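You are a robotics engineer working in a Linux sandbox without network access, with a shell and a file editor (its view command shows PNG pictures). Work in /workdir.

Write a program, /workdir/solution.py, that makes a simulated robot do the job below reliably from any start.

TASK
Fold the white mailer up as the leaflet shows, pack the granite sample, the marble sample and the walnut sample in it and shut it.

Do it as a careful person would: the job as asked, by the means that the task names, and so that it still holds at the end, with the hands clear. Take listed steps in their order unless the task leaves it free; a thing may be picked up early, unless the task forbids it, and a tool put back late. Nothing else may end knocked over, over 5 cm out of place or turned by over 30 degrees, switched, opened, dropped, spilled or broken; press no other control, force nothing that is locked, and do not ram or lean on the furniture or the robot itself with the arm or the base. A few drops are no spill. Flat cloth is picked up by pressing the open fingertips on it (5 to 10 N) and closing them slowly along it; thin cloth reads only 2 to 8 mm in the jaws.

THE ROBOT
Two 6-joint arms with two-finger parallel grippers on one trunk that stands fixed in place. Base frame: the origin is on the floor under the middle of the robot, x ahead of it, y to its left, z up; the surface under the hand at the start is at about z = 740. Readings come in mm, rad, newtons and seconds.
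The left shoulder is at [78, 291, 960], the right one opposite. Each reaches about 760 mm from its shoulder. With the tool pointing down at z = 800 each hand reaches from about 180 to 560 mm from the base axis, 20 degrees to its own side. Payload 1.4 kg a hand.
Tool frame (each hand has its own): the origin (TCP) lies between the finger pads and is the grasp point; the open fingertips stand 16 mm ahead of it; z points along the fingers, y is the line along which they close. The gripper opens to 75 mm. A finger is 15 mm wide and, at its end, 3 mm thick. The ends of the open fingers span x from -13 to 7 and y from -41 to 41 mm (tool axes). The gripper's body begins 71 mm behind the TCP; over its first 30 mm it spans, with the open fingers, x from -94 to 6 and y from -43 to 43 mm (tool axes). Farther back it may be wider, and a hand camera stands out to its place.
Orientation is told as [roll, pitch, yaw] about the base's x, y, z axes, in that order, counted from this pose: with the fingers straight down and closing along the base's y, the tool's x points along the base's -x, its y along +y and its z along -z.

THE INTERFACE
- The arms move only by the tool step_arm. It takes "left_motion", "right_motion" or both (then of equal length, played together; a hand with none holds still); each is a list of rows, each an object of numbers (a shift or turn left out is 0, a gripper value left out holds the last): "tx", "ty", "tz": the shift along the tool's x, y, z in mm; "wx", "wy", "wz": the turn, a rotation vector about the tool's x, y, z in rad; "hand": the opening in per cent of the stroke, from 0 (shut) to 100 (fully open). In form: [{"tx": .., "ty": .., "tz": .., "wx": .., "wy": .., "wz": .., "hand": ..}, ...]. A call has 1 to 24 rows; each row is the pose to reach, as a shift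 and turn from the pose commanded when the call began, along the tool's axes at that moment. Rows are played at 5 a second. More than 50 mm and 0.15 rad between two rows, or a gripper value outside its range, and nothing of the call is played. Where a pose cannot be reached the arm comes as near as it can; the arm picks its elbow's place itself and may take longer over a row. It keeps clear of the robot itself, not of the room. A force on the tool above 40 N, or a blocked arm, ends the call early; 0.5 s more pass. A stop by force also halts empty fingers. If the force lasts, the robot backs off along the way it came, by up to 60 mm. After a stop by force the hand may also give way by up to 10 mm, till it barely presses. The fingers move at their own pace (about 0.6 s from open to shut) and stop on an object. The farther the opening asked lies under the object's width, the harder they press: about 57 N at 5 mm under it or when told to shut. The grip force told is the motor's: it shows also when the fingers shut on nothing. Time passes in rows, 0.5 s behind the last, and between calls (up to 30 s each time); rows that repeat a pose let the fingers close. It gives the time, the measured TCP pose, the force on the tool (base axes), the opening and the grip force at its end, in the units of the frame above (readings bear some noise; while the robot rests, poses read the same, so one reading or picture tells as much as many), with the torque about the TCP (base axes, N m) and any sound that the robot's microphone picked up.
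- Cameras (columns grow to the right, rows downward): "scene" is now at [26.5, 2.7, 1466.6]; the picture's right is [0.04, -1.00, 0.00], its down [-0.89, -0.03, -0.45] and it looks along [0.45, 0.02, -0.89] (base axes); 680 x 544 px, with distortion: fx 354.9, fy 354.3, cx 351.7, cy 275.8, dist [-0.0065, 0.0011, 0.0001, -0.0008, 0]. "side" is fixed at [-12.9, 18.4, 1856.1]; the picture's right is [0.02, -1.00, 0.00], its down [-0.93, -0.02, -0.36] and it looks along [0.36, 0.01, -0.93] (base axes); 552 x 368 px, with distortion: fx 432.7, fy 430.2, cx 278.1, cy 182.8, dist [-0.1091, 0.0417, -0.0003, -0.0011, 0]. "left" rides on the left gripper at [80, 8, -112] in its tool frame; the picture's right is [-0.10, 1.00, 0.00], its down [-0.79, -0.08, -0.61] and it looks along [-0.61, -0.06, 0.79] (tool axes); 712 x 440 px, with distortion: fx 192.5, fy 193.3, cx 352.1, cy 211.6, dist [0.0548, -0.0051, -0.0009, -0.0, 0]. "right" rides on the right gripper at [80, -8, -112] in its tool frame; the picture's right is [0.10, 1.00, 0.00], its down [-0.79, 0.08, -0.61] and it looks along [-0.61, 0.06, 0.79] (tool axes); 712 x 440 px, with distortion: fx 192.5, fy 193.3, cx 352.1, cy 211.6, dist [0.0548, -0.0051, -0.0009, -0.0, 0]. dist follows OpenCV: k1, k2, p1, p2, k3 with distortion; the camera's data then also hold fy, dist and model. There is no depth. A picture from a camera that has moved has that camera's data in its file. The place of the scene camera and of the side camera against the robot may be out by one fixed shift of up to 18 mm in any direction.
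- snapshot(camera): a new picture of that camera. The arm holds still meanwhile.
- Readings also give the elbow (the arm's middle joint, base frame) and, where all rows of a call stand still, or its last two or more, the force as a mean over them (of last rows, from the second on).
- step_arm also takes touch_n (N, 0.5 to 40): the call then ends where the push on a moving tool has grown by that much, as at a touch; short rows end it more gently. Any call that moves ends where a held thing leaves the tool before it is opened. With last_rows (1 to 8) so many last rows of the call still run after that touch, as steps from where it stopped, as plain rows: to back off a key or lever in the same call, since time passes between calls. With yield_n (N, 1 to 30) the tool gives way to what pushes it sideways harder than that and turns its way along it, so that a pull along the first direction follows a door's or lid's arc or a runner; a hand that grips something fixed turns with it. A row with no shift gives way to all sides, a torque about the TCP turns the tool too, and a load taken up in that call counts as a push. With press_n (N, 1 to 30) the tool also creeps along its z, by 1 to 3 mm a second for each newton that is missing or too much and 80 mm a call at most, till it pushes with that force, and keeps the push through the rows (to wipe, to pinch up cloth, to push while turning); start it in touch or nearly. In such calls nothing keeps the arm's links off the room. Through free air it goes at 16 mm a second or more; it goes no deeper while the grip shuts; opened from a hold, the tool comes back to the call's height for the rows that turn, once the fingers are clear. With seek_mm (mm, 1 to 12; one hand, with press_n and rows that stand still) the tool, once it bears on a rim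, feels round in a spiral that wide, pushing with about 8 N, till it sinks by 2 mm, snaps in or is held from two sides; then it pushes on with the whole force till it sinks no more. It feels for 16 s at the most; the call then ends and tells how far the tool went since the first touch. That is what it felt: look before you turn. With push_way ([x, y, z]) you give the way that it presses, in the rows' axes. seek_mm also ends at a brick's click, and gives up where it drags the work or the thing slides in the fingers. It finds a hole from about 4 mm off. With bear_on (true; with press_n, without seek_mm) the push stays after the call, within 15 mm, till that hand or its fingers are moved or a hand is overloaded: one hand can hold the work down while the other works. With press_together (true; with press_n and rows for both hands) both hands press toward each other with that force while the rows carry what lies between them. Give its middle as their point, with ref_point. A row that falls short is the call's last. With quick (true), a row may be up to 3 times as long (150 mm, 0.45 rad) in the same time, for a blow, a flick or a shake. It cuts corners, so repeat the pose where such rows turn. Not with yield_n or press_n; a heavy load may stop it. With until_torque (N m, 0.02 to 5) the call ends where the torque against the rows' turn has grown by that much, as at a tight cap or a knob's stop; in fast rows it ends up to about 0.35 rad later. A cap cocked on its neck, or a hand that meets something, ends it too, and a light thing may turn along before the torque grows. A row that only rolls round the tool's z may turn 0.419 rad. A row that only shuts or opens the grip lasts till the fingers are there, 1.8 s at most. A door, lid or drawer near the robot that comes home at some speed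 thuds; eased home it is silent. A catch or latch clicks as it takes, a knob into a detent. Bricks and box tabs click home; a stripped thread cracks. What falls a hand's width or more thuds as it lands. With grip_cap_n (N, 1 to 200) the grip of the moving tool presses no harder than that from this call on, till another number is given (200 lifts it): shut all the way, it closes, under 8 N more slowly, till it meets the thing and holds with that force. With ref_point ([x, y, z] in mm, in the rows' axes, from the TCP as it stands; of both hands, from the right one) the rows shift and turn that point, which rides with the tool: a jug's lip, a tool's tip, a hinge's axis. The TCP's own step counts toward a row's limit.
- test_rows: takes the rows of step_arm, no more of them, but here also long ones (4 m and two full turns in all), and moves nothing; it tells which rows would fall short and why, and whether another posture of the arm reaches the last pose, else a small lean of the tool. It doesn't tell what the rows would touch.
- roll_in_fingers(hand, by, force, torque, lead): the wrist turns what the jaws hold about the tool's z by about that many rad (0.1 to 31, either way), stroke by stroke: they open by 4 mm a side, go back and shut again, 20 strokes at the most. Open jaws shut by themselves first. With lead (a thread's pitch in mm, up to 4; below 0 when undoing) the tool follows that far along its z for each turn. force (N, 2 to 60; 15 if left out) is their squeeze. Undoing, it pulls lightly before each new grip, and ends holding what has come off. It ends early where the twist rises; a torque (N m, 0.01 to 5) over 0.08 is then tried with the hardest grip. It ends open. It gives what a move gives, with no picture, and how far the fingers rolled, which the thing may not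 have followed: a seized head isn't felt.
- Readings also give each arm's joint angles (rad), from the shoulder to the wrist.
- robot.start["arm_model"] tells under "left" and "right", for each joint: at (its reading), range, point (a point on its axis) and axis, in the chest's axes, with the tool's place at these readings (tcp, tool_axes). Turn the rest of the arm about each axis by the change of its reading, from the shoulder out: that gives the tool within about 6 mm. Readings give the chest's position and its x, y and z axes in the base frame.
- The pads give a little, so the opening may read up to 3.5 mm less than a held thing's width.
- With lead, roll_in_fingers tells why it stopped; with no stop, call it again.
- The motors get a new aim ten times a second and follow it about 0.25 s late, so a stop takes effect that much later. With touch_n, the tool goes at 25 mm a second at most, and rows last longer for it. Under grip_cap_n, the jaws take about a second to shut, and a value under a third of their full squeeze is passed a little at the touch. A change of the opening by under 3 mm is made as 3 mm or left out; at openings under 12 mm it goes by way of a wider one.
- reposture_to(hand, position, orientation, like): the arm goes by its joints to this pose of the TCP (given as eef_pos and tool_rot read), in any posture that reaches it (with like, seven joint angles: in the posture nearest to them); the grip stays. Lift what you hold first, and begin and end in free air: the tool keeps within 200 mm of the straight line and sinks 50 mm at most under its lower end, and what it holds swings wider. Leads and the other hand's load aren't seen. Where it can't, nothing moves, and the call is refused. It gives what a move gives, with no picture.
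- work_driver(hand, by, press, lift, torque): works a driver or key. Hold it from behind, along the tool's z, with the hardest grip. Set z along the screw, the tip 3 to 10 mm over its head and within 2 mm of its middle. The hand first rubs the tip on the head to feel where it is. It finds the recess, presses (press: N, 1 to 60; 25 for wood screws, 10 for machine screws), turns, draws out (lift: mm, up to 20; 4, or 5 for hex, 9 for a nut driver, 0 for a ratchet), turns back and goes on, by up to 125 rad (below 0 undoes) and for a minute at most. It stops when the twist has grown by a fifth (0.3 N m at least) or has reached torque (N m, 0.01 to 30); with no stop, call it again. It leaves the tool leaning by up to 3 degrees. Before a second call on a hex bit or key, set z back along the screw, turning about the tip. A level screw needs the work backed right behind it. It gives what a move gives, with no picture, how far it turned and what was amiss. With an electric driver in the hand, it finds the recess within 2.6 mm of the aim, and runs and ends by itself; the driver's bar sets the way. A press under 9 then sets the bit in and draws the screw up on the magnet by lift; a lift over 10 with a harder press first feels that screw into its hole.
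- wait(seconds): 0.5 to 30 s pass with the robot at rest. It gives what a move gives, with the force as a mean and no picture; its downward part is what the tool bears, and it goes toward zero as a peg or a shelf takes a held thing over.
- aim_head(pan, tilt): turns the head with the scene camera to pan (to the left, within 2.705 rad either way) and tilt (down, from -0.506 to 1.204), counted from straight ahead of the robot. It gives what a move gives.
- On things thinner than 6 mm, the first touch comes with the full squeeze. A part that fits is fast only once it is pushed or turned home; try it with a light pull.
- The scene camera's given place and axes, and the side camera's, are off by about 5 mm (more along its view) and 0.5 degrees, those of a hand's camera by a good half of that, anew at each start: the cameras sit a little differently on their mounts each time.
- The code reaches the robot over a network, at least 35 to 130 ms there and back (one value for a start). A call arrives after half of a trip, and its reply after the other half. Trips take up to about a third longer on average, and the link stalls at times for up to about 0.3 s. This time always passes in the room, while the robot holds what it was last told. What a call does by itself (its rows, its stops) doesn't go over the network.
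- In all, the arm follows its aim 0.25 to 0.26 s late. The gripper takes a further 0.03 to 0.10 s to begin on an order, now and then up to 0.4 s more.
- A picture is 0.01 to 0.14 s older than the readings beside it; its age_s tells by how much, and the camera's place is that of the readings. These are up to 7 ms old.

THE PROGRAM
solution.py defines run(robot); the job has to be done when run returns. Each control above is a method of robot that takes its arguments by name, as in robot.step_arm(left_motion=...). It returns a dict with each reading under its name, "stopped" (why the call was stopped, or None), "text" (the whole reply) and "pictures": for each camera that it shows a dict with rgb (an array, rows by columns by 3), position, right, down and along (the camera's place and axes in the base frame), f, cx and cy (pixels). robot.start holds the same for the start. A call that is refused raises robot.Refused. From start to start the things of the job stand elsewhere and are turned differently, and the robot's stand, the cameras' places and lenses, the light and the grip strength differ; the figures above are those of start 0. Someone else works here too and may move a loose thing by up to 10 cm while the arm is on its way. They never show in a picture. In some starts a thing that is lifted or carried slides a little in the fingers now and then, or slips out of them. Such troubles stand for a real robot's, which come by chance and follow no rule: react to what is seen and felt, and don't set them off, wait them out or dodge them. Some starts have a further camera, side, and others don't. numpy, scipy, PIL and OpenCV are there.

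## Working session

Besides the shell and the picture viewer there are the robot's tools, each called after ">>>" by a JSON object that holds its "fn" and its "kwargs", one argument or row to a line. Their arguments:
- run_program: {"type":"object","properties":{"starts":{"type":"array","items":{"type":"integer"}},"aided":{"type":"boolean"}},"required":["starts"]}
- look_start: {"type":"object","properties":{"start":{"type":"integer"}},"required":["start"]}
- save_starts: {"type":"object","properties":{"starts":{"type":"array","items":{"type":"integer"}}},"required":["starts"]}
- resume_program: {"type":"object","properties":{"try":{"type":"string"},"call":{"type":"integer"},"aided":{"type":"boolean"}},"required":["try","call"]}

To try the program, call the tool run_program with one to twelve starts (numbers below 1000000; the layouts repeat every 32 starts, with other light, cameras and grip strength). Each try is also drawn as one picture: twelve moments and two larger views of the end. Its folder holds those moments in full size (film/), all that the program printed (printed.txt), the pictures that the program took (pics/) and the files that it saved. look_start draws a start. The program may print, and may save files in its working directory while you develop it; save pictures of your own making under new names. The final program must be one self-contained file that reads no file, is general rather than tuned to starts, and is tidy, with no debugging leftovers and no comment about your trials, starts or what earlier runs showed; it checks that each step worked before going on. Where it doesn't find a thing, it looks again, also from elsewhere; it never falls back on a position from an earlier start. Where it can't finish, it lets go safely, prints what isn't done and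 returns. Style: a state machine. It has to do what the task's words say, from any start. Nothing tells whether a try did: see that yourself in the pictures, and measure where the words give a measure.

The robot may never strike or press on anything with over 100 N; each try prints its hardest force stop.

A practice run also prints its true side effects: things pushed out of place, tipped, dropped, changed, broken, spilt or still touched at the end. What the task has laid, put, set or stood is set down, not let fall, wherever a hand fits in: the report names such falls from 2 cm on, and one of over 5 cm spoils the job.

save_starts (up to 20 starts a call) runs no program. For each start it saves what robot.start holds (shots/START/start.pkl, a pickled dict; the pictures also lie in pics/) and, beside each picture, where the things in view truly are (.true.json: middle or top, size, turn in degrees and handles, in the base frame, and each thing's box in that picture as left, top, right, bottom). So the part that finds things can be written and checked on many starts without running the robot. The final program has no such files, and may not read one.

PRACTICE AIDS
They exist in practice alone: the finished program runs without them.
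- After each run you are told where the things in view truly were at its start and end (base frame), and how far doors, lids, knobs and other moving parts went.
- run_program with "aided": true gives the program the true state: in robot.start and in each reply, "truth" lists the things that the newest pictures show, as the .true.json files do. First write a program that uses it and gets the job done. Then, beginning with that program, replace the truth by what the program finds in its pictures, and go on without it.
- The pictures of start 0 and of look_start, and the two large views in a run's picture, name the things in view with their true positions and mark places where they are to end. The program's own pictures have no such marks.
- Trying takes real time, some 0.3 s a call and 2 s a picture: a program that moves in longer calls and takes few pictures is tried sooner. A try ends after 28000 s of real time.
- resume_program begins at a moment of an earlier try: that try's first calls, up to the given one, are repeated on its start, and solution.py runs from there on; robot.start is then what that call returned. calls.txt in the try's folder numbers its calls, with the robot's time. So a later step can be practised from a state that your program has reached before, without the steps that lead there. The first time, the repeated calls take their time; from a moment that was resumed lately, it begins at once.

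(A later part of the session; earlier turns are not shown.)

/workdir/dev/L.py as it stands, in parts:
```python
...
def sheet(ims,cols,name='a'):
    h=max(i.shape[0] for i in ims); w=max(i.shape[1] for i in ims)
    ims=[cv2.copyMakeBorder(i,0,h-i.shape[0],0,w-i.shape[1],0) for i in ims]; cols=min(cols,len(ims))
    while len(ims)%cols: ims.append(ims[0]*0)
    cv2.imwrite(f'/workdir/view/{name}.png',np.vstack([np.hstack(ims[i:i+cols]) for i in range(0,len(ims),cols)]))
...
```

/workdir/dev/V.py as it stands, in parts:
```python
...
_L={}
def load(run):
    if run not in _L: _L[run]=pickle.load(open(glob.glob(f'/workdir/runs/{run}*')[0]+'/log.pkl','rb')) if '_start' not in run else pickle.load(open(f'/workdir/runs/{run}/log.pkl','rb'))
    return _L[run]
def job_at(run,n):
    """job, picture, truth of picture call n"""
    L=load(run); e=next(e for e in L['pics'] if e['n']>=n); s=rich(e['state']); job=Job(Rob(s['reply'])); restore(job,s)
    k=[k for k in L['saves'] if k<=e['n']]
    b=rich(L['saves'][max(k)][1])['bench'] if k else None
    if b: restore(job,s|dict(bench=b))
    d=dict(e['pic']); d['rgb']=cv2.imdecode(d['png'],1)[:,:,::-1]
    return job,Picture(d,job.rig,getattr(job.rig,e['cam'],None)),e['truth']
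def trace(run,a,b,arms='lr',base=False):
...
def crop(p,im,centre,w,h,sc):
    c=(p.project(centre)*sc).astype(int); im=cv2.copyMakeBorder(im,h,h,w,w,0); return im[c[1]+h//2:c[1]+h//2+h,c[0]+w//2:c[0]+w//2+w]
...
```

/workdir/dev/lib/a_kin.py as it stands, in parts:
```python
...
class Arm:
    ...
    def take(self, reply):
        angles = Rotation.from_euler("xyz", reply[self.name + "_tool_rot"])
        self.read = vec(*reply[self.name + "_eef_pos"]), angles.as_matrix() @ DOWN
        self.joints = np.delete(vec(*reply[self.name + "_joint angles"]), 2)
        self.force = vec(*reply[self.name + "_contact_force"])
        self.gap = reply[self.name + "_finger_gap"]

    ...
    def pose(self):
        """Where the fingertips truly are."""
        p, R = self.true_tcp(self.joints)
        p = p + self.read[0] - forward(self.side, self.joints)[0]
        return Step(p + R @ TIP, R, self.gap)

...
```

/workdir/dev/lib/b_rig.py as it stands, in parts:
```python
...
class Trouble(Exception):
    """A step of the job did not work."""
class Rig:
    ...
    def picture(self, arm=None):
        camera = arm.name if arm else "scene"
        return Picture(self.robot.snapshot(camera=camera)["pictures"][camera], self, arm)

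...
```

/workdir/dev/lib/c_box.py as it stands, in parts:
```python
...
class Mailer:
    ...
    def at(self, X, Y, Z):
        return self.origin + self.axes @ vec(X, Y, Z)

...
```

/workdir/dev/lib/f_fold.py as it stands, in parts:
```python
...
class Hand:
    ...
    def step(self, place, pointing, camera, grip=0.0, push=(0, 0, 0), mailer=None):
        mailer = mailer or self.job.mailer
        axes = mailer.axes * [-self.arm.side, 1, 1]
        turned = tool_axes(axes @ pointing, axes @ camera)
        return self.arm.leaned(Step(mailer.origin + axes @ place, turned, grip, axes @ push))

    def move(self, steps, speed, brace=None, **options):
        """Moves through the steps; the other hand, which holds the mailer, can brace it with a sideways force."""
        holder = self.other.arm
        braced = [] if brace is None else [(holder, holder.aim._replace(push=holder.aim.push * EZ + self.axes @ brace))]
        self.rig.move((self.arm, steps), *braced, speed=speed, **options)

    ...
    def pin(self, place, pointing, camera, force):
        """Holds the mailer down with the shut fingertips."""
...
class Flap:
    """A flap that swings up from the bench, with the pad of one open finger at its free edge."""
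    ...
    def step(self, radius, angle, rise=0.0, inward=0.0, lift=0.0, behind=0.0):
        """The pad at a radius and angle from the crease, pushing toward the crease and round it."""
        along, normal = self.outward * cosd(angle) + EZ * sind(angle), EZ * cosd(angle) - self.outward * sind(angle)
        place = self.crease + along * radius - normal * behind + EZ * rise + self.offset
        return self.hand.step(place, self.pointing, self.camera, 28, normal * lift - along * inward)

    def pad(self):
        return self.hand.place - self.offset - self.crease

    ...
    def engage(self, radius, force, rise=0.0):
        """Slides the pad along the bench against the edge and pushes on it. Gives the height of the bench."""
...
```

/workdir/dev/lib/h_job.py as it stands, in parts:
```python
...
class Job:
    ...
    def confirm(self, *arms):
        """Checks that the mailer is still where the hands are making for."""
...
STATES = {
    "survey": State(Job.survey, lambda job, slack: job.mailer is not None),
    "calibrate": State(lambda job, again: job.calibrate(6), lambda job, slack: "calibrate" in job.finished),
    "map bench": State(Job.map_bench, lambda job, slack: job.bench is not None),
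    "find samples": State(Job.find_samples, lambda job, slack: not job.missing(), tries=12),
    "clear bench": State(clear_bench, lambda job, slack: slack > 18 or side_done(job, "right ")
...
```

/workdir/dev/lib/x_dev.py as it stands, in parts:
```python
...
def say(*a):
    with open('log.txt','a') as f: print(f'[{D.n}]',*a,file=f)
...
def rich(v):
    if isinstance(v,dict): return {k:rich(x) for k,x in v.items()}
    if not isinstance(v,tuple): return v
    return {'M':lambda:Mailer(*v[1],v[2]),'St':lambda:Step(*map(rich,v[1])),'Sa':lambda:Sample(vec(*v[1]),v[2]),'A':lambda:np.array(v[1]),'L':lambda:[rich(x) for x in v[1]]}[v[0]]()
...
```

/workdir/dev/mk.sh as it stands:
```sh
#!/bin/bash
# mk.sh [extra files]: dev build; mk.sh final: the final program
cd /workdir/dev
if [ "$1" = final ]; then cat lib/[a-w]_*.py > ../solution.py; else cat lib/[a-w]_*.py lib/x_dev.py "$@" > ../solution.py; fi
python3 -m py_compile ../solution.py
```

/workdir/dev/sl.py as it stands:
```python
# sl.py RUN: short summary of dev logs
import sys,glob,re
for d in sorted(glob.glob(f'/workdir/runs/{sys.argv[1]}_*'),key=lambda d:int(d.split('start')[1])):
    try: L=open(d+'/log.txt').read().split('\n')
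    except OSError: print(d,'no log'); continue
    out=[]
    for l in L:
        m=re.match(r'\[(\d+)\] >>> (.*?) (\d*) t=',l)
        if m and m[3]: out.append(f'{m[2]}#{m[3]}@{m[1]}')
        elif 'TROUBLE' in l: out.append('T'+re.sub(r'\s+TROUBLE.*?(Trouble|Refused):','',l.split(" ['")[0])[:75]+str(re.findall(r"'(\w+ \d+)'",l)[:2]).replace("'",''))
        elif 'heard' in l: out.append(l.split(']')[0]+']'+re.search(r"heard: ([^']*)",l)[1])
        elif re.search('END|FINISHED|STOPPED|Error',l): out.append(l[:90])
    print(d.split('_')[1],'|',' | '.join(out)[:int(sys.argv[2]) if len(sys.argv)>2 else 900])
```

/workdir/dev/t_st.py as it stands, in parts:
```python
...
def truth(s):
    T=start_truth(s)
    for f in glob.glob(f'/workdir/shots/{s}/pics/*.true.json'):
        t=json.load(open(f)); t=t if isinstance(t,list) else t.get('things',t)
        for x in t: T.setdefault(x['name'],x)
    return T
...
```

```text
truly, at the start (base frame, mm): white mailer middle [426.0, -60.0, 741.0], turned -108.0 degrees; granite sample middle [290.0, 143.0, 749.0], turned 13.0 degrees; white mailer inside top [429.0, -62.0, 743.0], turned -108.0 degrees; marble sample middle [380.0, 266.0, 749.0], turned 170.0 degrees; walnut sample middle [384.0, -410.0, 749.0], turned 93.0 degrees; white mailer right wall top middle [372.0, -227.0, 741.0], turned to 0.0 degrees (shut 90.0, open 0.0); white mailer right outer wall middle [382.0, -194.0, 741.0], turned to 0.0 degrees (shut 90.0, open 0.0); white mailer right inner wall middle [361.0, -259.0, 741.0], turned to 0.0 degrees (shut 90.0, open 0.0); white mailer right front ear middle [297.0, -158.0, 741.0], turned to -0.0 degrees (shut 90.0, open 0.0); white mailer left front ear middle [379.0, 94.0, 741.0], turned to -0.0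 degrees (shut 90.0, open 0.0); white mailer right back ear middle [472.0, -215.0, 741.0], turned to 0.0 degrees (shut 90.0, open 0.0); white mailer front wall middle [337.0, -32.0, 741.0], turned to 0.0 degrees (shut 90.0, open 0.0); white mailer left outer wall middle [469.0, 73.0, 741.0], turned to 0.0 degrees (shut 90.0, open 0.0); white mailer left wall top middle [480.0, 106.0, 741.0], turned to 0.0 degrees (shut 90.0, open 0.0); white mailer left inner wall middle [490.0, 138.0, 741.0], turned to 0.0 degrees (shut 90.0, open 0.0); white mailer back wall middle [514.0, -89.0, 741.0], turned to -0.0 degrees (shut 90.0, open 0.0)
truly, at the end (base frame, mm): white mailer middle [381.0, -14.0, 741.0], turned -90.0 degrees; granite sample middle [381.0, 34.0, 752.0], turned 91.0 degrees; white mailer inside top [385.0, -14.0, 743.0], turned -90.0 degrees; walnut sample middle [386.0, -67.0, 752.0], turned 90.0 degrees; white mailer right wall top middle [381.0, -119.0, 805.0], turned to 89.1 degrees (shut 90.0, open 0.0); white mailer left wall top middle [380.0, 91.0, 805.0], turned to 89.8 degrees (shut 90.0, open 0.0); white mailer right outer wall middle [381.0, -123.0, 773.0], turned to 89.6 degrees (shut 90.0, open 0.0); white mailer left outer wall middle [380.0, 94.0, 773.0], turned to 89.6 degrees (shut 90.0, open 0.0); white mailer right inner wall middle [381.0, -116.0, 774.0], turned to 90.2 degrees (shut 90.0, open 0.0); white mailer left back ear middle [414.0, 91.0, 771.0], turned to 89.6 degrees (shut 90.0, open 0.0); white mailer right lid wing middle [381.0, -109.0, 779.0], turned to 94.1 degrees (shut 90.0, open 0.0); white mailer left inner wall middle [380.0, 87.0, 774.0], turned to 89.6 degrees (shut 90.0, open 0.0); white mailer right front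 ear middle [347.0, -119.0, 772.0], turned to 89.5 degrees (shut 90.0, open 0.0); white mailer left lid wing middle [381.0, 81.0, 779.0], turned to 95.7 degrees (shut 90.0, open 0.0); white mailer left front ear middle [346.0, 91.0, 772.0], turned to 89.6 degrees (shut 90.0, open 0.0); white mailer lid middle [381.0, -14.0, 802.0], turned to 91.1 degrees (shut 90.0, open 0.0)
truly, parts that move: white mailer right wall top turns from 90 (shut) to 0 (open) degrees: 0 at the start, 0 to 98.6 on the way, 89.1 at the end; white mailer right outer wall turns from 90 (shut) to 0 (open) degrees: 0 at the start, 0 to 90.1 on the way, 89.6 at the end; white mailer right inner wall turns from 90 (shut) to 0 (open) degrees: 0 at the start, 0 to 108.6 on the way, 90.2 at the end; white mailer right front ear turns from 90 (shut) to 0 (open) degrees: -0 at the start, -72.9 to 157.4 on the way, 89.5 at the end; white mailer left front ear turns from 90 (shut) to 0 (open) degrees: -0 at the start, -72.9 to 157.7 on the way, 89.6 at the end; white mailer right back ear turns from 90 (shut) to 0 (open) degrees: 0 at the start, -46.8 to 159.1 on the way, 89.5 at the end; white mailer front wall turns from 90 (shut) to 0 (open) degrees: 0 at the start, 0 to 159.4 on the way, 89.3 at the end; white mailer left outer wall turns from 90 (shut) to 0 (open) degrees: 0 at the start, -0.1 to 90.5 on the way, 89.6 at the end
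end None {'clear bench': 1}

start 53: the program ran to its end; ended at 1147 s after 619 calls; force stops 0; side effects: none; picture: runs/078_start53/film.png
truly, at the start (base frame, mm): white mailer middle [416.0, 111.0, 741.0], turned -116.0 degrees; granite sample middle [249.0, 383.0, 749.0], turned 102.0 degrees; white mailer inside top [419.0, 109.0, 743.0], turned -116.0 degrees; marble sample middle [438.0, 405.0, 749.0], turned 177.0 degrees; walnut sample middle [349.0, -390.0, 749.0], turned 83.0 degrees; white mailer right front ear middle [275.0, 32.0, 741.0], turned to -0.0 degrees (shut 90.0, open 0.0); white mailer right wall top middle [339.0, -46.0, 741.0], turned to 0.0 degrees (shut 90.0, open 0.0); white mailer right inner wall middle [324.0, -77.0, 741.0], turned to 0.0 degrees (shut 90.0, open 0.0); white mailer right outer wall middle [354.0, -15.0, 741.0], turned to 0.0 degrees (shut 90.0, open 0.0); white mailer left front ear middle [392.0, 270.0, 741.0], turned to -0.0 degrees (shut 90.0, open 0.0); white mailer right back ear middle [440.0, -48.0, 741.0], turned to 0.0 degrees (shut 90.0, open 0.0); white mailer front wall middle [332.0, 152.0, 741.0], turned to 0.0 degrees (shut 90.0, open 0.0); white mailer left outer wall middle [477.0, 237.0, 741.0], turned to 0.0 degrees (shut 90.0, open 0.0); white mailer left wall top middle [493.0, 268.0, 741.0], turned to 0.0 degrees (shut 90.0, open 0.0); white mailer left inner wall middle [508.0, 299.0, 741.0], turned to 0.0 degrees (shut 90.0, open 0.0); white mailer back wall middle [500.0, 70.0, 741.0], turned to -0.0 degrees (shut 90.0, open 0.0)
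truly, at the end (base frame, mm): white mailer middle [386.0, -11.0, 742.0], turned -89.0 degrees; granite sample middle [385.0, 39.0, 752.0], turned 91.0 degrees; walnut sample middle [391.0, -63.0, 752.0], turned 92.0 degrees; white mailer right wall top middle [388.0, -116.0, 805.0], turned to 85.7 degrees (shut 90.0, open 0.0); white mailer left wall top middle [383.0, 94.0, 804.0], turned to 94.9 degrees (shut 90.0, open 0.0); white mailer right outer wall middle [388.0, -120.0, 773.0], turned to 89.6 degrees (shut 90.0, open 0.0); white mailer left outer wall middle [383.0, 97.0, 773.0], turned to 89.6 degrees (shut 90.0, open 0.0); white mailer left back ear middle [417.0, 95.0, 771.0], turned to 89.6 degrees (shut 90.0, open 0.0); white mailer right inner wall middle [388.0, -113.0, 774.0], turned to 93.6 degrees (shut 90.0, open 0.0); white mailer left inner wall middle [384.0, 91.0, 773.0], turned to 85.4 degrees (shut 90.0, open 0.0); white mailer right lid wing middle [388.0, -105.0, 779.0], turned to 97.3 degrees (shut 90.0, open 0.0); white mailer right front ear middle [353.0, -117.0, 772.0], turned to 89.5 degrees (shut 90.0, open 0.0); white mailer left lid wing middle [384.0, 82.0, 779.0], turned to 99.1 degrees (shut 90.0, open 0.0); white mailer left front ear middle [349.0, 93.0, 772.0], turned to 89.5 degrees (shut 90.0, open 0.0); white mailer lid middle [386.0, -11.0, 802.0], turned to 91.3 degrees (shut 90.0, open 0.0); white mailer back wall middle [447.0, -10.0, 773.0], turned to 90.9 degrees (shut 90.0, open 0.0)
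truly, parts that move: white mailer right front ear turns from 90 (shut) to 0 (open) degrees: -0 at the start, -72.9 to 157.2 on the way, 89.5 at the end; white mailer right wall top turns from 90 (shut) to 0 (open) degrees: 0 at the start, 0 to 99.2 on the way, 85.7 at the end; white mailer right inner wall turns from 90 (shut) to 0 (open) degrees: 0 at the start, -1.4 to 109.2 on the way, 93.6 at the end; white mailer right outer wall turns from 90 (shut) to 0 (open) degrees: 0 at the start, 0 to 90.5 on the way, 89.6 at the end; white mailer left front ear turns from 90 (shut) to 0 (open) degrees: -0 at the start, -72.9 to 157.6 on the way, 89.5 at the end; white mailer right back ear turns from 90 (shut) to 0 (open) degrees: 0 at the start, -44.5 to 158.5 on the way, 89.5 at the end; white mailer front wall turns from 90 (shut) to 0 (open) degrees: 0 at the start, 0 to 159.4 on the way, 89.4 at the end; white mailer left outer wall turns from 90 (shut) to 0 (open) degrees: 0 at the start, -0.1 to 90.4 on the way, 89.6 at the end
pack granite: a move ended early: stopped in row 5 (left hand): the held thing left the tool; the commanded pose is now the measured one
end None {'find samples': 1, 'pack granite': 2}
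```

```bash
cd /workdir/dev; python3 sl.py 078 420; tail -14 ../runs/078_start32/log.txt | cut -c1-260; grep -v track ../runs/078_start42/log.txt | cut -c1-150 | sed -n 9,40p; ls ../runs/078_start32/film
```

```text
start32 | clear bench#1@58 | find samples#1@74 | clear bench#2@82 | [400]click, click | [471]click, click | [668] FINISHED t=1213 real=1803
start34 | place mailer#1@98 | [387]click, click | [452]click, click | pack granite#1@486 | [656] FINISHED t=1220 real=1798
start36 | [339]click, click | [408]click, click | pack marble#1@463 | pack walnut#1@506 | [613] FINISHED t=1170 real=1745
start38 | place mailer#1@95 | bring mailer#1@186 | [386]click, click | [455]click, click | pack marble#1@510 | [649] FINISHED t=1217 real=1833
start42 | T[133] the front wall slipped off the finger [][] | front wall#1@150 | T[169] the front wall slipped off the finger [][] | front wall#2@186 | T[205] the front wall slipped off the finger [][] | front wall#3@222 | T[239] the front wall slipped off the finger [][] | front wall#4@256 | T[272] the front wall slipped off the finger [][] | place mailer#1@305 | place mailer#2@321 | [336] STOPPED at front wall t=496 real=698
start44 | clear bench#1@61 | [366]click, click | [435]click, click | [611] FINISHED t=1128 real=1684
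start46 | right ears#1@292 | [381]click, click | [447]click, click | pack granite#1@478 | [645] FINISHED t=1254 real=1885
start48 | clear bench#1@58 | [367]click, click | [436]click, click | [606] FINISHED t=1160 real=1749
start51 | place mailer#1@76 | right ears#1@300 | [377]click, click | [441]click, click | pack granite#1@473 | T[483] a move ended early: stopped in row 4 (left hand): the held thing left[pack_sample 1899, move 300] | find samples#1@499 | pack granite#2@507 | [673] FINISHED t=1273 real=1910
start53 | [320]click, click | [387]click, click | pack granite#1@418 | T[428] a move ended early: stopped in row 5 (left hand): the held thing left[pack_sample 1900, swing 317] | find samples#1@444 | pack granite#2@452 | [619] FINISHED t=1147 real=1793
[582]    track 2 share 0.89 moved 3.2 [376.4 -12.7 -91.7]
[596]    = [375.  -14.5 -91.5]/[373. -11. -92.] front=90/89 back=90/89 lid=-6/-1 tuck=64/0 lt=90/86 li=90/94 rw=-1/-4 
[596] >>> left wing  t=1048 real=1531
[599]    track 1 share 0.94 moved 4.8 [377.2 -11.  -91.8]
[618]    = [375.4 -13.1 -91.6]/[373. -11. -92.] front=90/89 back=91/90 lid=-11/-7 tuck=66/0 lw=99/95 lt=90/86 li=90/94 rw=-1/-4 
[618] >>> right wing  t=1098 real=1604
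[637]    track 3 share 0.91 moved 3.5 [374.9 -15.1 -91.6]
[637]    = [374.9 -15.1 -91.6]/[373. -11. -92.] front=90/89 back=92/89 lid=-14/-10 tuck=67/0 lw=99/95 lt=90/86 li=90/94 rw=97/94 
[637] >>> shut lid  t=1145 real=1676
[639]    track 1 share 0.95 moved 4.9 [376.2 -10.8 -91.9]
[653]    ! step_arm ['stopped in row 17 (right hand): the held thing left the tool; the commanded pose is now the measured one']
[668]    track 3 share 0.95 moved 4.8 [375.9  -7.5 -91.7]
[668]    = [375.9  -7.5 -91.7]/[372. -10. -92.] front=89/90 back=92/91 lid=83/35 tuck=88/63 lw=91/95 lt=90/95 li=90/85 rw=91/93 
[668] FINISHED t=1213 real=1803
[44] >>> clear bench  t=54 real=83
[46]    locate walnut [ 472. -180.   24.] 0.76 [ 479. -182.  749.   22.]
[48]    locate walnut [ 472. -180.   24.] 0.78 [ 479. -182.  749.   22.]
[59]    locate walnut [ 470. -362.    0.] 0.77 [ 476. -362.  749.  179.]
[63]    = [276.3  28.5 -80.3]/[283.  25. -80.]  gra=[213. 410. 160.]/[222. 404. 749. 160.] mar=[405. 326.  12.]/[409. 321. 749.   3.] wal=[ 470. -362.
[63] >>> bring mailer  t=81 real=115
[79]    = [375.2 -10.1 -88.3]/[382. -13. -88.] 
[79] >>> refine calibration  t=108 real=163
[116]    = [375.1 -10.3 -88.2]/[382. -13. -88.] 
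[116] >>> front wall  t=155 real=219
[133]    TROUBLE <run_path>.Trouble: the front wall slipped off the finger []
[150]    = [375.5 -10.9 -88. ]/[383. -14. -88.] 
[150] >>> front wall 1 t=208 real=306
[169]    TROUBLE <run_path>.Trouble: the front wall slipped off the finger []
[186]    = [376.3 -11.4 -87.3]/[384. -14. -87.] 
[186] >>> front wall 2 t=264 real=393
[205]    TROUBLE <run_path>.Trouble: the front wall slipped off the finger []
[222]    = [378.3 -12.7 -86.6]/[386. -15. -87.] 
[222] >>> front wall 3 t=319 real=476
[239]    TROUBLE <run_path>.Trouble: the front wall slipped off the finger []
[256]    = [381.7 -13.2 -85.2]/[390. -16. -85.] 
[256] >>> front wall 4 t=373 real=555
[272]    TROUBLE <run_path>.Trouble: the front wall slipped off the finger []
[289]    = [387.2 -13.3 -83. ]/[395. -16. -83.] 
[289] >>> place mailer  t=427 real=629
[305]    = [391.3  -7.7 -87.9]/[399. -10. -88.] 
[305] >>> place mailer 1 t=453 real=655
[321]    = [391.   -7.2 -88.1]/[399. -10. -88.] 
[321] >>> place mailer 2 t=475 real=676
[336]    = [391.   -7.4 -88.1]/[399. -10. -88.] 
[336] STOPPED at front wall t=496 real=698
00_0s.png
01_126s.png
02_326s.png
03_537s.png
04_664s.png
05_795s.png
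06_926s.png
07_989s.png
08_1015s.png
09_1098s.png
10_1151s.png
11_1214s.png
```

```bash
cd /workdir/dev; cat > /tmp/t7.py <<'E'
exec(open('/workdir/dev/V.py').read())
trace('078_start32',650,665,'r'); print(); trace('078_start48',588,603,'r')
for r in('078_start32','078_start48'): print([(e['n'],e['cam']) for e in load(r)['pics'][-6:]])
ims=[]
for r in('078_start32','078_start48'):
    for e in load(r)['pics'][-3:]:
        job,p,T=job_at(r,e['n']); s=2.2*(1 if p.arm else 1.6)
        im=cv2.resize(p.rgb[:,:,::-1],None,fx=s,fy=s,interpolation=cv2.INTER_CUBIC); ims.append(crop(p,im,job.mailer.at(0,0,50),440,330,s))
sheet(ims,3)
E
python3 /tmp/t7.py; for d in ../runs/07[678]_*; do tail -2 $d/log.txt | grep -o "lid=[0-9]*" ; done | tr '\n' ' '
```

```text
650 r aim[  6.2 -31.6 203.9] at[  5.9 -31.6 203.7] F[-3  3  0] g54
653 r aim[ -8.9 -30.3 120.4] at[ -8.9 -30.3 120.4] F[ 1 -1  2] g33
654 r aim[ -8.9 -30.3 120.4] at[ -9.  -31.  120.7] F[-3 -1  2] g32
655 r aim[-11.6 -41.7  85. ] at[ -9.6 -27.9  93.3] F[ 1 -2  4] g31
656 r aim[-11.7 -63.   52. ] at[ -6.2 -54.3  52.4] F[ 0 -6 20] g60
657 r aim[-11.7 -63.   52. ] at[ -6.2 -54.2  52.3] F[ 1 -6 20] g60
658 r aim[  5.2 -30.4 196.3] at[  4.2 -27.2 198.5] F[ 2 -3 -1] g54
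659 r aim[  7.1 -30.7 203.9] at[  7.2 -28.1 206.3] F[-2  1  0] g54
660 r aim[233.3 -36.2 130. ] at[234.8 -30.6 132.2] F[-1  2  0] g0
661 r aim[233.3 -36.2 130. ] at[234.8 -30.8 132.2] F[-1  2  0] g0
662 r aim[233.3 -36.2 130. ] at[234.8 -30.8 132.1] F[ 0  1 -1] g0
663 r aim[234.8 -30.9 132.1] at[234.8 -30.9 132.1] F[1 2 0] g0
664 r aim[234.8 -30.9 132.1] at[235.  -30.7 132.1] F[0 0 1] g0
665 r aim[234.8 -30.9 132.1] at[231.2  27.3 120.4] F[ 0 -4  0] g75

588 r aim[ 41.6 109.3 159.4] at[ 41.3 109.3 159.3] F[0 2 0] g0
589 r aim[ 41.2 -29.9 115.7] at[ 42.3 -28.2 114.1] F[ 1 -1  4] g0
590 r aim[ 41.2 -29.9 115.7] at[ 42.4 -28.9 113.6] F[1 2 2] g0
591 r aim[ 41.4  42.4 170.6] at[ 40.6  42.3 170.9] F[ 0 -3  0] g0
592 r aim[  9.8 -32.6 203.9] at[  9.6 -33.4 203.9] F[ 1 -1 -3] g54
595 r aim[ -9.6 -43.4  85. ] at[ -6.8 -40.9  85.9] F[ 0 -4  3] g31
596 r aim[ -9.6 -64.7  52. ] at[ -5.  -70.1  45.5] F[ 1 -1 13] g60
597 r aim[ -9.6 -64.7  52. ] at[ -5.  -70.   45.5] F[ 2  0 13] g60
598 r aim[  7.1 -32.  196.3] at[  6.4 -32.5 196.4] F[ 2 -2 -1] g54
599 r aim[  9.  -32.3 203.9] at[  8.3 -32.  203.8] F[ 4 -4 -2] g54
600 r aim[233.4 -49.7 130. ] at[233.4 -49.9 129. ] F[-1  2  1] g0
601 r aim[233.4 -49.7 130. ] at[233.5 -50.  129.1] F[0 2 0] g0
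602 r aim[233.4 -49.7 130. ] at[233.5 -50.  129.1] F[0 1 0] g0
603 r aim[233.4 -49.7 130. ] at[233.5  15.7 119.6] F[-1  3  1] g74
[(644, 'right'), (651, 'scene'), (652, 'right'), (666, 'scene'), (667, 'left'), (668, 'right')]
[(586, 'right'), (593, 'scene'), (594, 'right'), (604, 'scene'), (605, 'left'), (606, 'right')]
lid=89 lid=89 lid=92 lid=90 lid=86 lid=91 lid=91 lid=84 lid=89 lid=91 lid=90 lid=87 lid=83 lid=91 lid=91 lid=90 lid=91 lid=90 lid=91 lid=90 lid=90 
```

View /workdir/view/a.png

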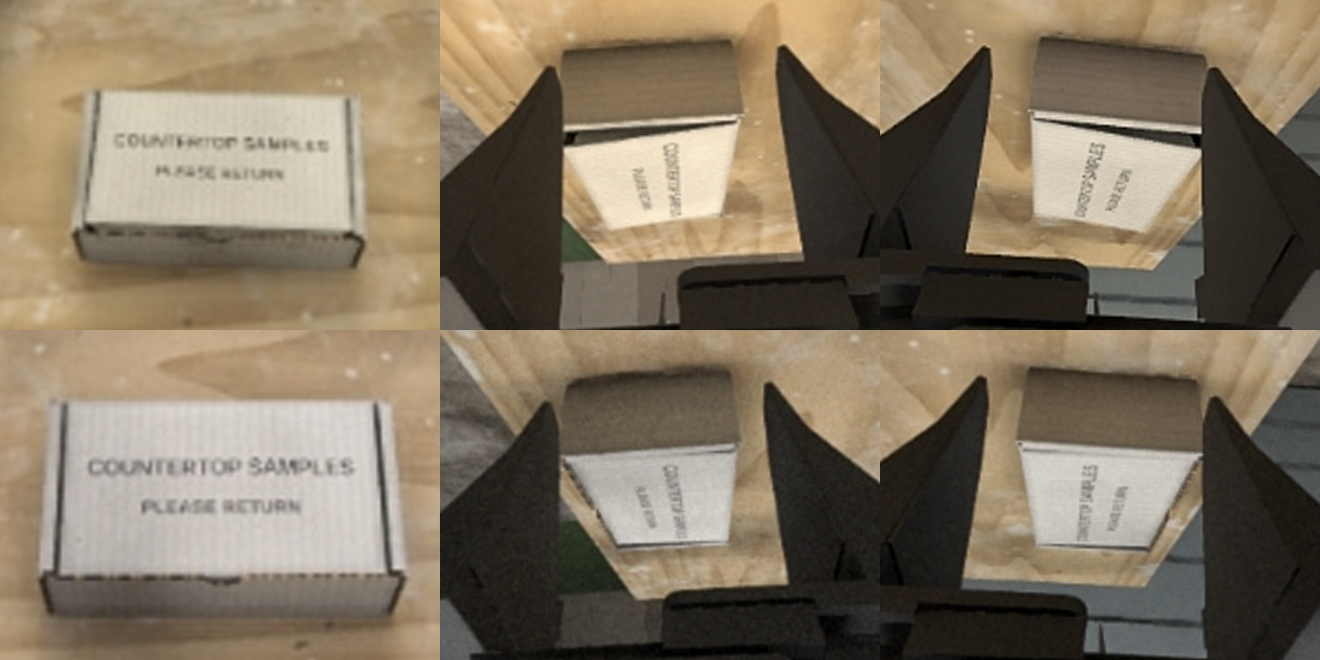

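```bash
cd /workdir/dev; cat > /tmp/t7.py <<'E'
exec(open('/workdir/dev/V.py').read())
trace('078_start42',120,132,'lr'); print(); trace('078_start42',160,168,'r'); print()
for r in sorted(glob.glob('/workdir/runs/07[678]_*')):
    run=r.split('/')[-1]; L=load(run)
    for k,v in L['saves'].items():
        if v[0]!='front wall': continue
        s=rich(v[1])
        if s['mailer'].folds['front']>3: continue
        tr=[rich(t) for t in L['trace'] if k<t[1][0]<k+22]; w=[i for i,t in enumerate(tr) if t[1]=='wait']
        if not w: continue
        job=job_at(run,max(e['n'] for e in L['pics'] if e['n']<tr[w[0]][0]))[0]; h=job.right; out=f'{run[1:3]}_{run[9:]} {job.mailer.pose[0]:.0f} '
        for i in(-6,-3,-2,0):
            job.rig.take(tr[w[0]+i][2]); P=h.arm.pose(); y=P.R[:,1]@h.axes; y*=np.sign(y[1]); pad=h.place+y*h.arm.gap/2
            out+=f'|{pad[1]:.0f},{pad[2]:.1f} F{(h.arm.force@h.axes).round().astype(int)[1:]}'
            if i==-2: out+=f' n=({y[0]:.2f},{y[2]:.2f}) roll={(P.R[:,0]@h.axes)[2]:.2f}'
        print(out)
    _L.clear()
E
sed -i '1a _L=_L' /tmp/t7.py; python3 /tmp/t7.py
```

```text
120 l aim[10.  18.   2.3] at[12.6 17.1  0.5] F[ 0 -1 26] g0 r aim[233.3 -50.3 130. ] at[233.5 -50.5 129.4] F[-1  0 -2] g0
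123 l aim[10.  18.   2.3] at[12.5 17.   0.6] F[ 2  0 24] g0 r aim[  34.9 -116.6   62.6] at[  35.4 -115.4   62.7] F[ 1 -1  0] g28
124 l aim[10.  18.   2.3] at[12.5 17.   0.6] F[ 2  0 24] g0 r aim[  34.9 -116.6   10.6] at[  35.6 -116.3   11.2] F[ 1 -1  3] g28
125 l aim[10.  18.   2.3] at[12.5 17.   0.6] F[ 1  0 25] g0 r aim[  34.9 -116.6   10.6] at[  35.4 -116.5   10. ] F[ 1 -1  0] g28
126 l aim[10.  18.   2.3] at[12.5 17.   0.5] F[ 1  0 26] g0 r aim[  34.9 -116.6    2.6] at[  34.5 -117.1    3. ] F[-2  0 11] g28
127 l aim[10.  18.   2.3] at[13.8 13.1 -0.6] F[ 3  3 24] g0 r aim[  34.9 -106.6    3. ] at[  36.5 -112.9    3.2] F[  3 -10  12] g29
128 l aim[10.  18.   2.3] at[13.8 13.1 -0.5] F[ 3  3 25] g0 r aim[  34.9 -106.6    3. ] at[  35.8 -107.2    4.8] F[-2 -6  4] g29
129 l aim[10.  18.   2.3] at[13.8 11.8 -0.8] F[ 1  8 24] g0 r aim[  34.9 -106.6    3. ] at[  36.6 -106.5    3.4] F[ -5 -11  19] g29
130 l aim[10.  18.   2.3] at[13.8 11.7 -0.8] F[ 2  7 24] g0 r aim[  34.9 -106.6    3. ] at[  36.7 -105.5    5.4] F[  1 -13   5] g29
131 l aim[10.  18.   2.3] at[13.8 11.8 -0.7] F[ 2  8 24] g0 r aim[  34.9 -101.5   27.1] at[ 21.1 -60.3  37.4] F[0 0 0] g28
132 l aim[10.  18.   2.3] at[13.7 11.7 -0.7] F[ 2  7 24] g0 r aim[  34.9 -101.5   27.1] at[ 21.2 -60.   37.7] F[-1  0 -2] g28

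160 r aim[  34.5 -116.6   10.6] at[  35.  -116.7   10. ] F[1 1 1] g28
161 r aim[  34.5 -116.6   10.6] at[  33.9 -116.7   10.5] F[2 0 0] g28
162 r aim[  34.5 -116.6    2.6] at[  33.5 -117.9    3.1] F[ 1 -1 11] g28
163 r aim[  34.5 -106.6    3.1] at[  36.  -113.     3.1] F[ 3 -9 12] g29
164 r aim[  34.5 -106.6    3.1] at[  34.9 -107.2    5. ] F[-5 -5  3] g29
165 r aim[  34.5 -106.6    3.1] at[  35.6 -105.9    3.7] F[ -3 -11  19] g29
166 r aim[  34.5 -106.6    3.1] at[  36.5 -104.     5.9] F[  5 -13   0] g29
167 r aim[  34.5 -101.5   27.2] at[ 21.1 -56.8  38.4] F[0 0 0] g28
168 r aim[  34.5 -101.5   27.2] at[ 21.  -56.5  38.6] F[ 0 -1 -2] g28

76_35 385 |-105,4.2 F[ 1 10]|-92,4.4 F[-10  20]|-91,5.9 F[-14   5] n=(-0.01,0.18) roll=0.04|-47,40.4 F[ 0 -2]
76_35 385 |-105,4.4 F[1 8]|-92,4.6 F[-13  18]|-90,6.7 F[-15   1] n=(-0.01,0.18) roll=0.04|-85,28.7 F[-13  -1]
76_39 381 |-104,4.6 F[-1 13]|-94,3.8 F[-13  22]|-93,5.6 F[-11   8] n=(0.00,0.17) roll=0.03|-89,25.6 F[-14  -1]
76_41 462 |-106,3.1 F[1 6]|-91,3.3 F[-14  16]|-90,5.5 F[-8 -2] n=(0.00,0.19) roll=0.02|-85,27.0 F[-12  -3]
76_43 388 |-105,4.4 F[-1  8]|-93,4.2 F[-14  18]|-92,6.4 F[-9 -1] n=(-0.01,0.17) roll=0.03|-88,26.4 F[-13  -3]
76_47 403 |-104,5.0 F[ 1 10]|-94,5.1 F[-9 15]|-92,6.6 F[-15   1] n=(-0.01,0.17) roll=0.03|-88,27.9 F[-12  -2]
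76_49 412 |-105,5.6 F[ 1 11]|-93,6.0 F[-13  16]|-92,7.4 F[-12   4] n=(-0.01,0.18) roll=0.02|-88,29.8 F[-11  -2]
77_33 462 |-104,4.5 F[ 2 11]|-93,4.5 F[-16  17]|-91,6.8 F[-10   2] n=(-0.00,0.18) roll=0.03|-87,27.6 F[-12  -2]
77_37 389 |-104,5.4 F[ 1 11]|-93,5.1 F[-14  17]|-92,7.3 F[-13  -1] n=(0.01,0.18) roll=0.03|-88,28.6 F[-13  -3]
77_40 454 |-105,5.4 F[ 2 11]|-93,5.7 F[-12  16]|-91,7.9 F[-17   3] n=(-0.01,0.18) roll=0.03|-87,29.1 F[-11  -2]
77_45 380 |-104,4.5 F[-3 11]|-93,4.6 F[-12  15]|-91,6.5 F[-14  -2] n=(-0.00,0.18) roll=0.03|-87,27.8 F[-14  -2]
77_50 392 |-104,4.7 F[-1  8]|-92,5.1 F[-14  22]|-90,7.3 F[-14   3] n=(-0.03,0.18) roll=0.04|-87,27.3 F[-12  -2]
77_51 375 |-105,5.0 F[ 0 10]|-92,5.4 F[-12  16]|-91,7.3 F[-13   4] n=(-0.02,0.18) roll=0.04|-47,42.4 F[ 0 -1]
77_51 374 |-105,4.8 F[ 0 11]|-91,5.8 F[-10  19]|-90,7.4 F[-13   3] n=(-0.02,0.18) roll=0.04|-86,27.5 F[-13  -2]
77_52 463 |-105,4.4 F[1 9]|-93,4.2 F[-13  15]|-91,6.7 F[-9  0] n=(-0.01,0.18) roll=0.02|-87,27.7 F[-14  -2]
78_32 376 |-105,4.3 F[ 0 10]|-91,4.4 F[-13  17]|-90,5.7 F[-15   2] n=(0.00,0.18) roll=0.02|-87,27.1 F[-13  -3]
78_34 388 |-105,5.3 F[2 8]|-93,5.4 F[-13  14]|-92,7.2 F[-11   2] n=(-0.01,0.18) roll=0.04|-88,29.0 F[-13  -3]
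78_36 380 |-105,5.1 F[0 8]|-93,5.6 F[-9 14]|-90,7.0 F[-10   1] n=(-0.01,0.19) roll=0.03|-86,29.1 F[-13  -3]
78_38 418 |-105,3.9 F[0 9]|-94,3.6 F[-15  17]|-92,5.3 F[-9  0] n=(0.01,0.18) roll=0.02|-88,25.7 F[-13  -2]
78_42 375 |-103,5.6 F[ 0 11]|-92,5.9 F[-11  19]|-91,8.1 F[-13   5] n=(-0.02,0.18) roll=0.04|-47,42.6 F[ 0 -2]
78_42 375 |-104,5.6 F[-1 11]|-92,6.2 F[-11  19]|-90,8.5 F[-13   0] n=(-0.02,0.18) roll=0.04|-44,43.8 F[-1 -2]
78_42 376 |-104,5.6 F[ 1 11]|-91,6.3 F[-12  18]|-89,8.5 F[-14   2] n=(-0.02,0.18) roll=0.04|-38,46.7 F[ 1 -1]
78_42 378 |-103,5.5 F[-1 10]|-91,5.8 F[-15  24]|-90,8.6 F[-13   4] n=(-0.03,0.18) roll=0.05|-34,47.7 F[-1 -1]
78_42 382 |-105,5.5 F[ 1 11]|-91,6.4 F[-13  20]|-83,10.5 F[-11  -1] n=(-0.04,0.21) roll=0.06|-37,46.9 F[ 0 -2]
78_44 403 |-105,4.4 F[-1  9]|-93,4.5 F[-10  17]|-92,6.2 F[-12   2] n=(-0.01,0.18) roll=0.03|-88,27.4 F[-12  -2]
78_46 378 |-104,4.8 F[-1 11]|-94,5.2 F[-10  15]|-92,6.6 F[-11  -1] n=(-0.00,0.17) roll=0.03|-87,27.8 F[-12  -2]
78_48 407 |-104,4.3 F[-1  8]|-93,4.2 F[-15  17]|-92,6.1 F[-16   2] n=(-0.01,0.17) roll=0.03|-86,27.3 F[-12  -3]
78_51 374 |-104,4.6 F[ 0 12]|-92,4.9 F[-11  20]|-91,6.7 F[-15   6] n=(-0.02,0.18) roll=0.04|-87,26.0 F[-12  -2]
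78_53 380 |-104,4.1 F[-1 10]|-93,4.4 F[-12  18]|-91,6.1 F[-12   4] n=(-0.01,0.18) roll=0.04|-86,26.5 F[-12  -2]
```

```bash
cd /workdir/dev; cat > /tmp/x1.py <<'E'
def truth_front(job):
    D.truth={}; job.rig.picture(); job.rig.picture(job.right.arm); t=D.truth.get('white mailer front wall'); return t['now'] if t else -99
def trial(job,pointing,force,yaw=0,top=6):
    w=job.right; flap=Flap(w,(35,-61.5),(0,-1),(1,yaw,0),pointing); radius=63.2
    height=flap.engage(radius,force); z0=flap.pad()[2]
    w.move([flap.step(radius-4,a,height,force,4*min(1,a/18)) for a in np.linspace(0,top,4)],3)
    pad=flap.pad(); held=pad@flap.outward>40; a=truth_front(job)
    down=[flap.step(radius-2,0.3*top,0,0.6*force,1),flap.step(radius+3,top/2),flap.step(radius+15,top/2)]
    w.move((down if held else [])+[flap.step(radius+15,top/2,50)],10,brace=np.zeros(3))
    say('  TRIAL',pointing[:2],force,yaw,top,'HELD' if held else 'slip',f'rise {z0-height:.1f} pad {pad[2]-height:.1f} angle {a:.1f} rest {truth_front(job):.1f}')
    job.confirm(w.arm)
def exp(job,again):
    job.left.pin((10,18,3),(-0.7,-0.1,-1),(0.7,-1,0),22)
    for p,f,y in [((.03,.19),13,0),((0,.19),13,0),((-.04,.19),13,0),((0,.13),13,0),((0,.25),13,0),((0,.19),13,.05),((0,.19),13,-.05),((.03,.19),10,0),((.03,.19),8,0),((0,.19),17,0),((-.04,.19),17,0)]:
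        trial(job,(*p,-1),f,y)
    trial(job,(0,.19,-1),9,0,14); trial(job,(0,.19,-1),13,0,24)
    job.tries['front wall']=9; raise Trouble('done')
STATES['front wall']=STATES['front wall']._replace(act=exp)
E
./mk.sh /tmp/x1.py
```

```text
(no output)
```

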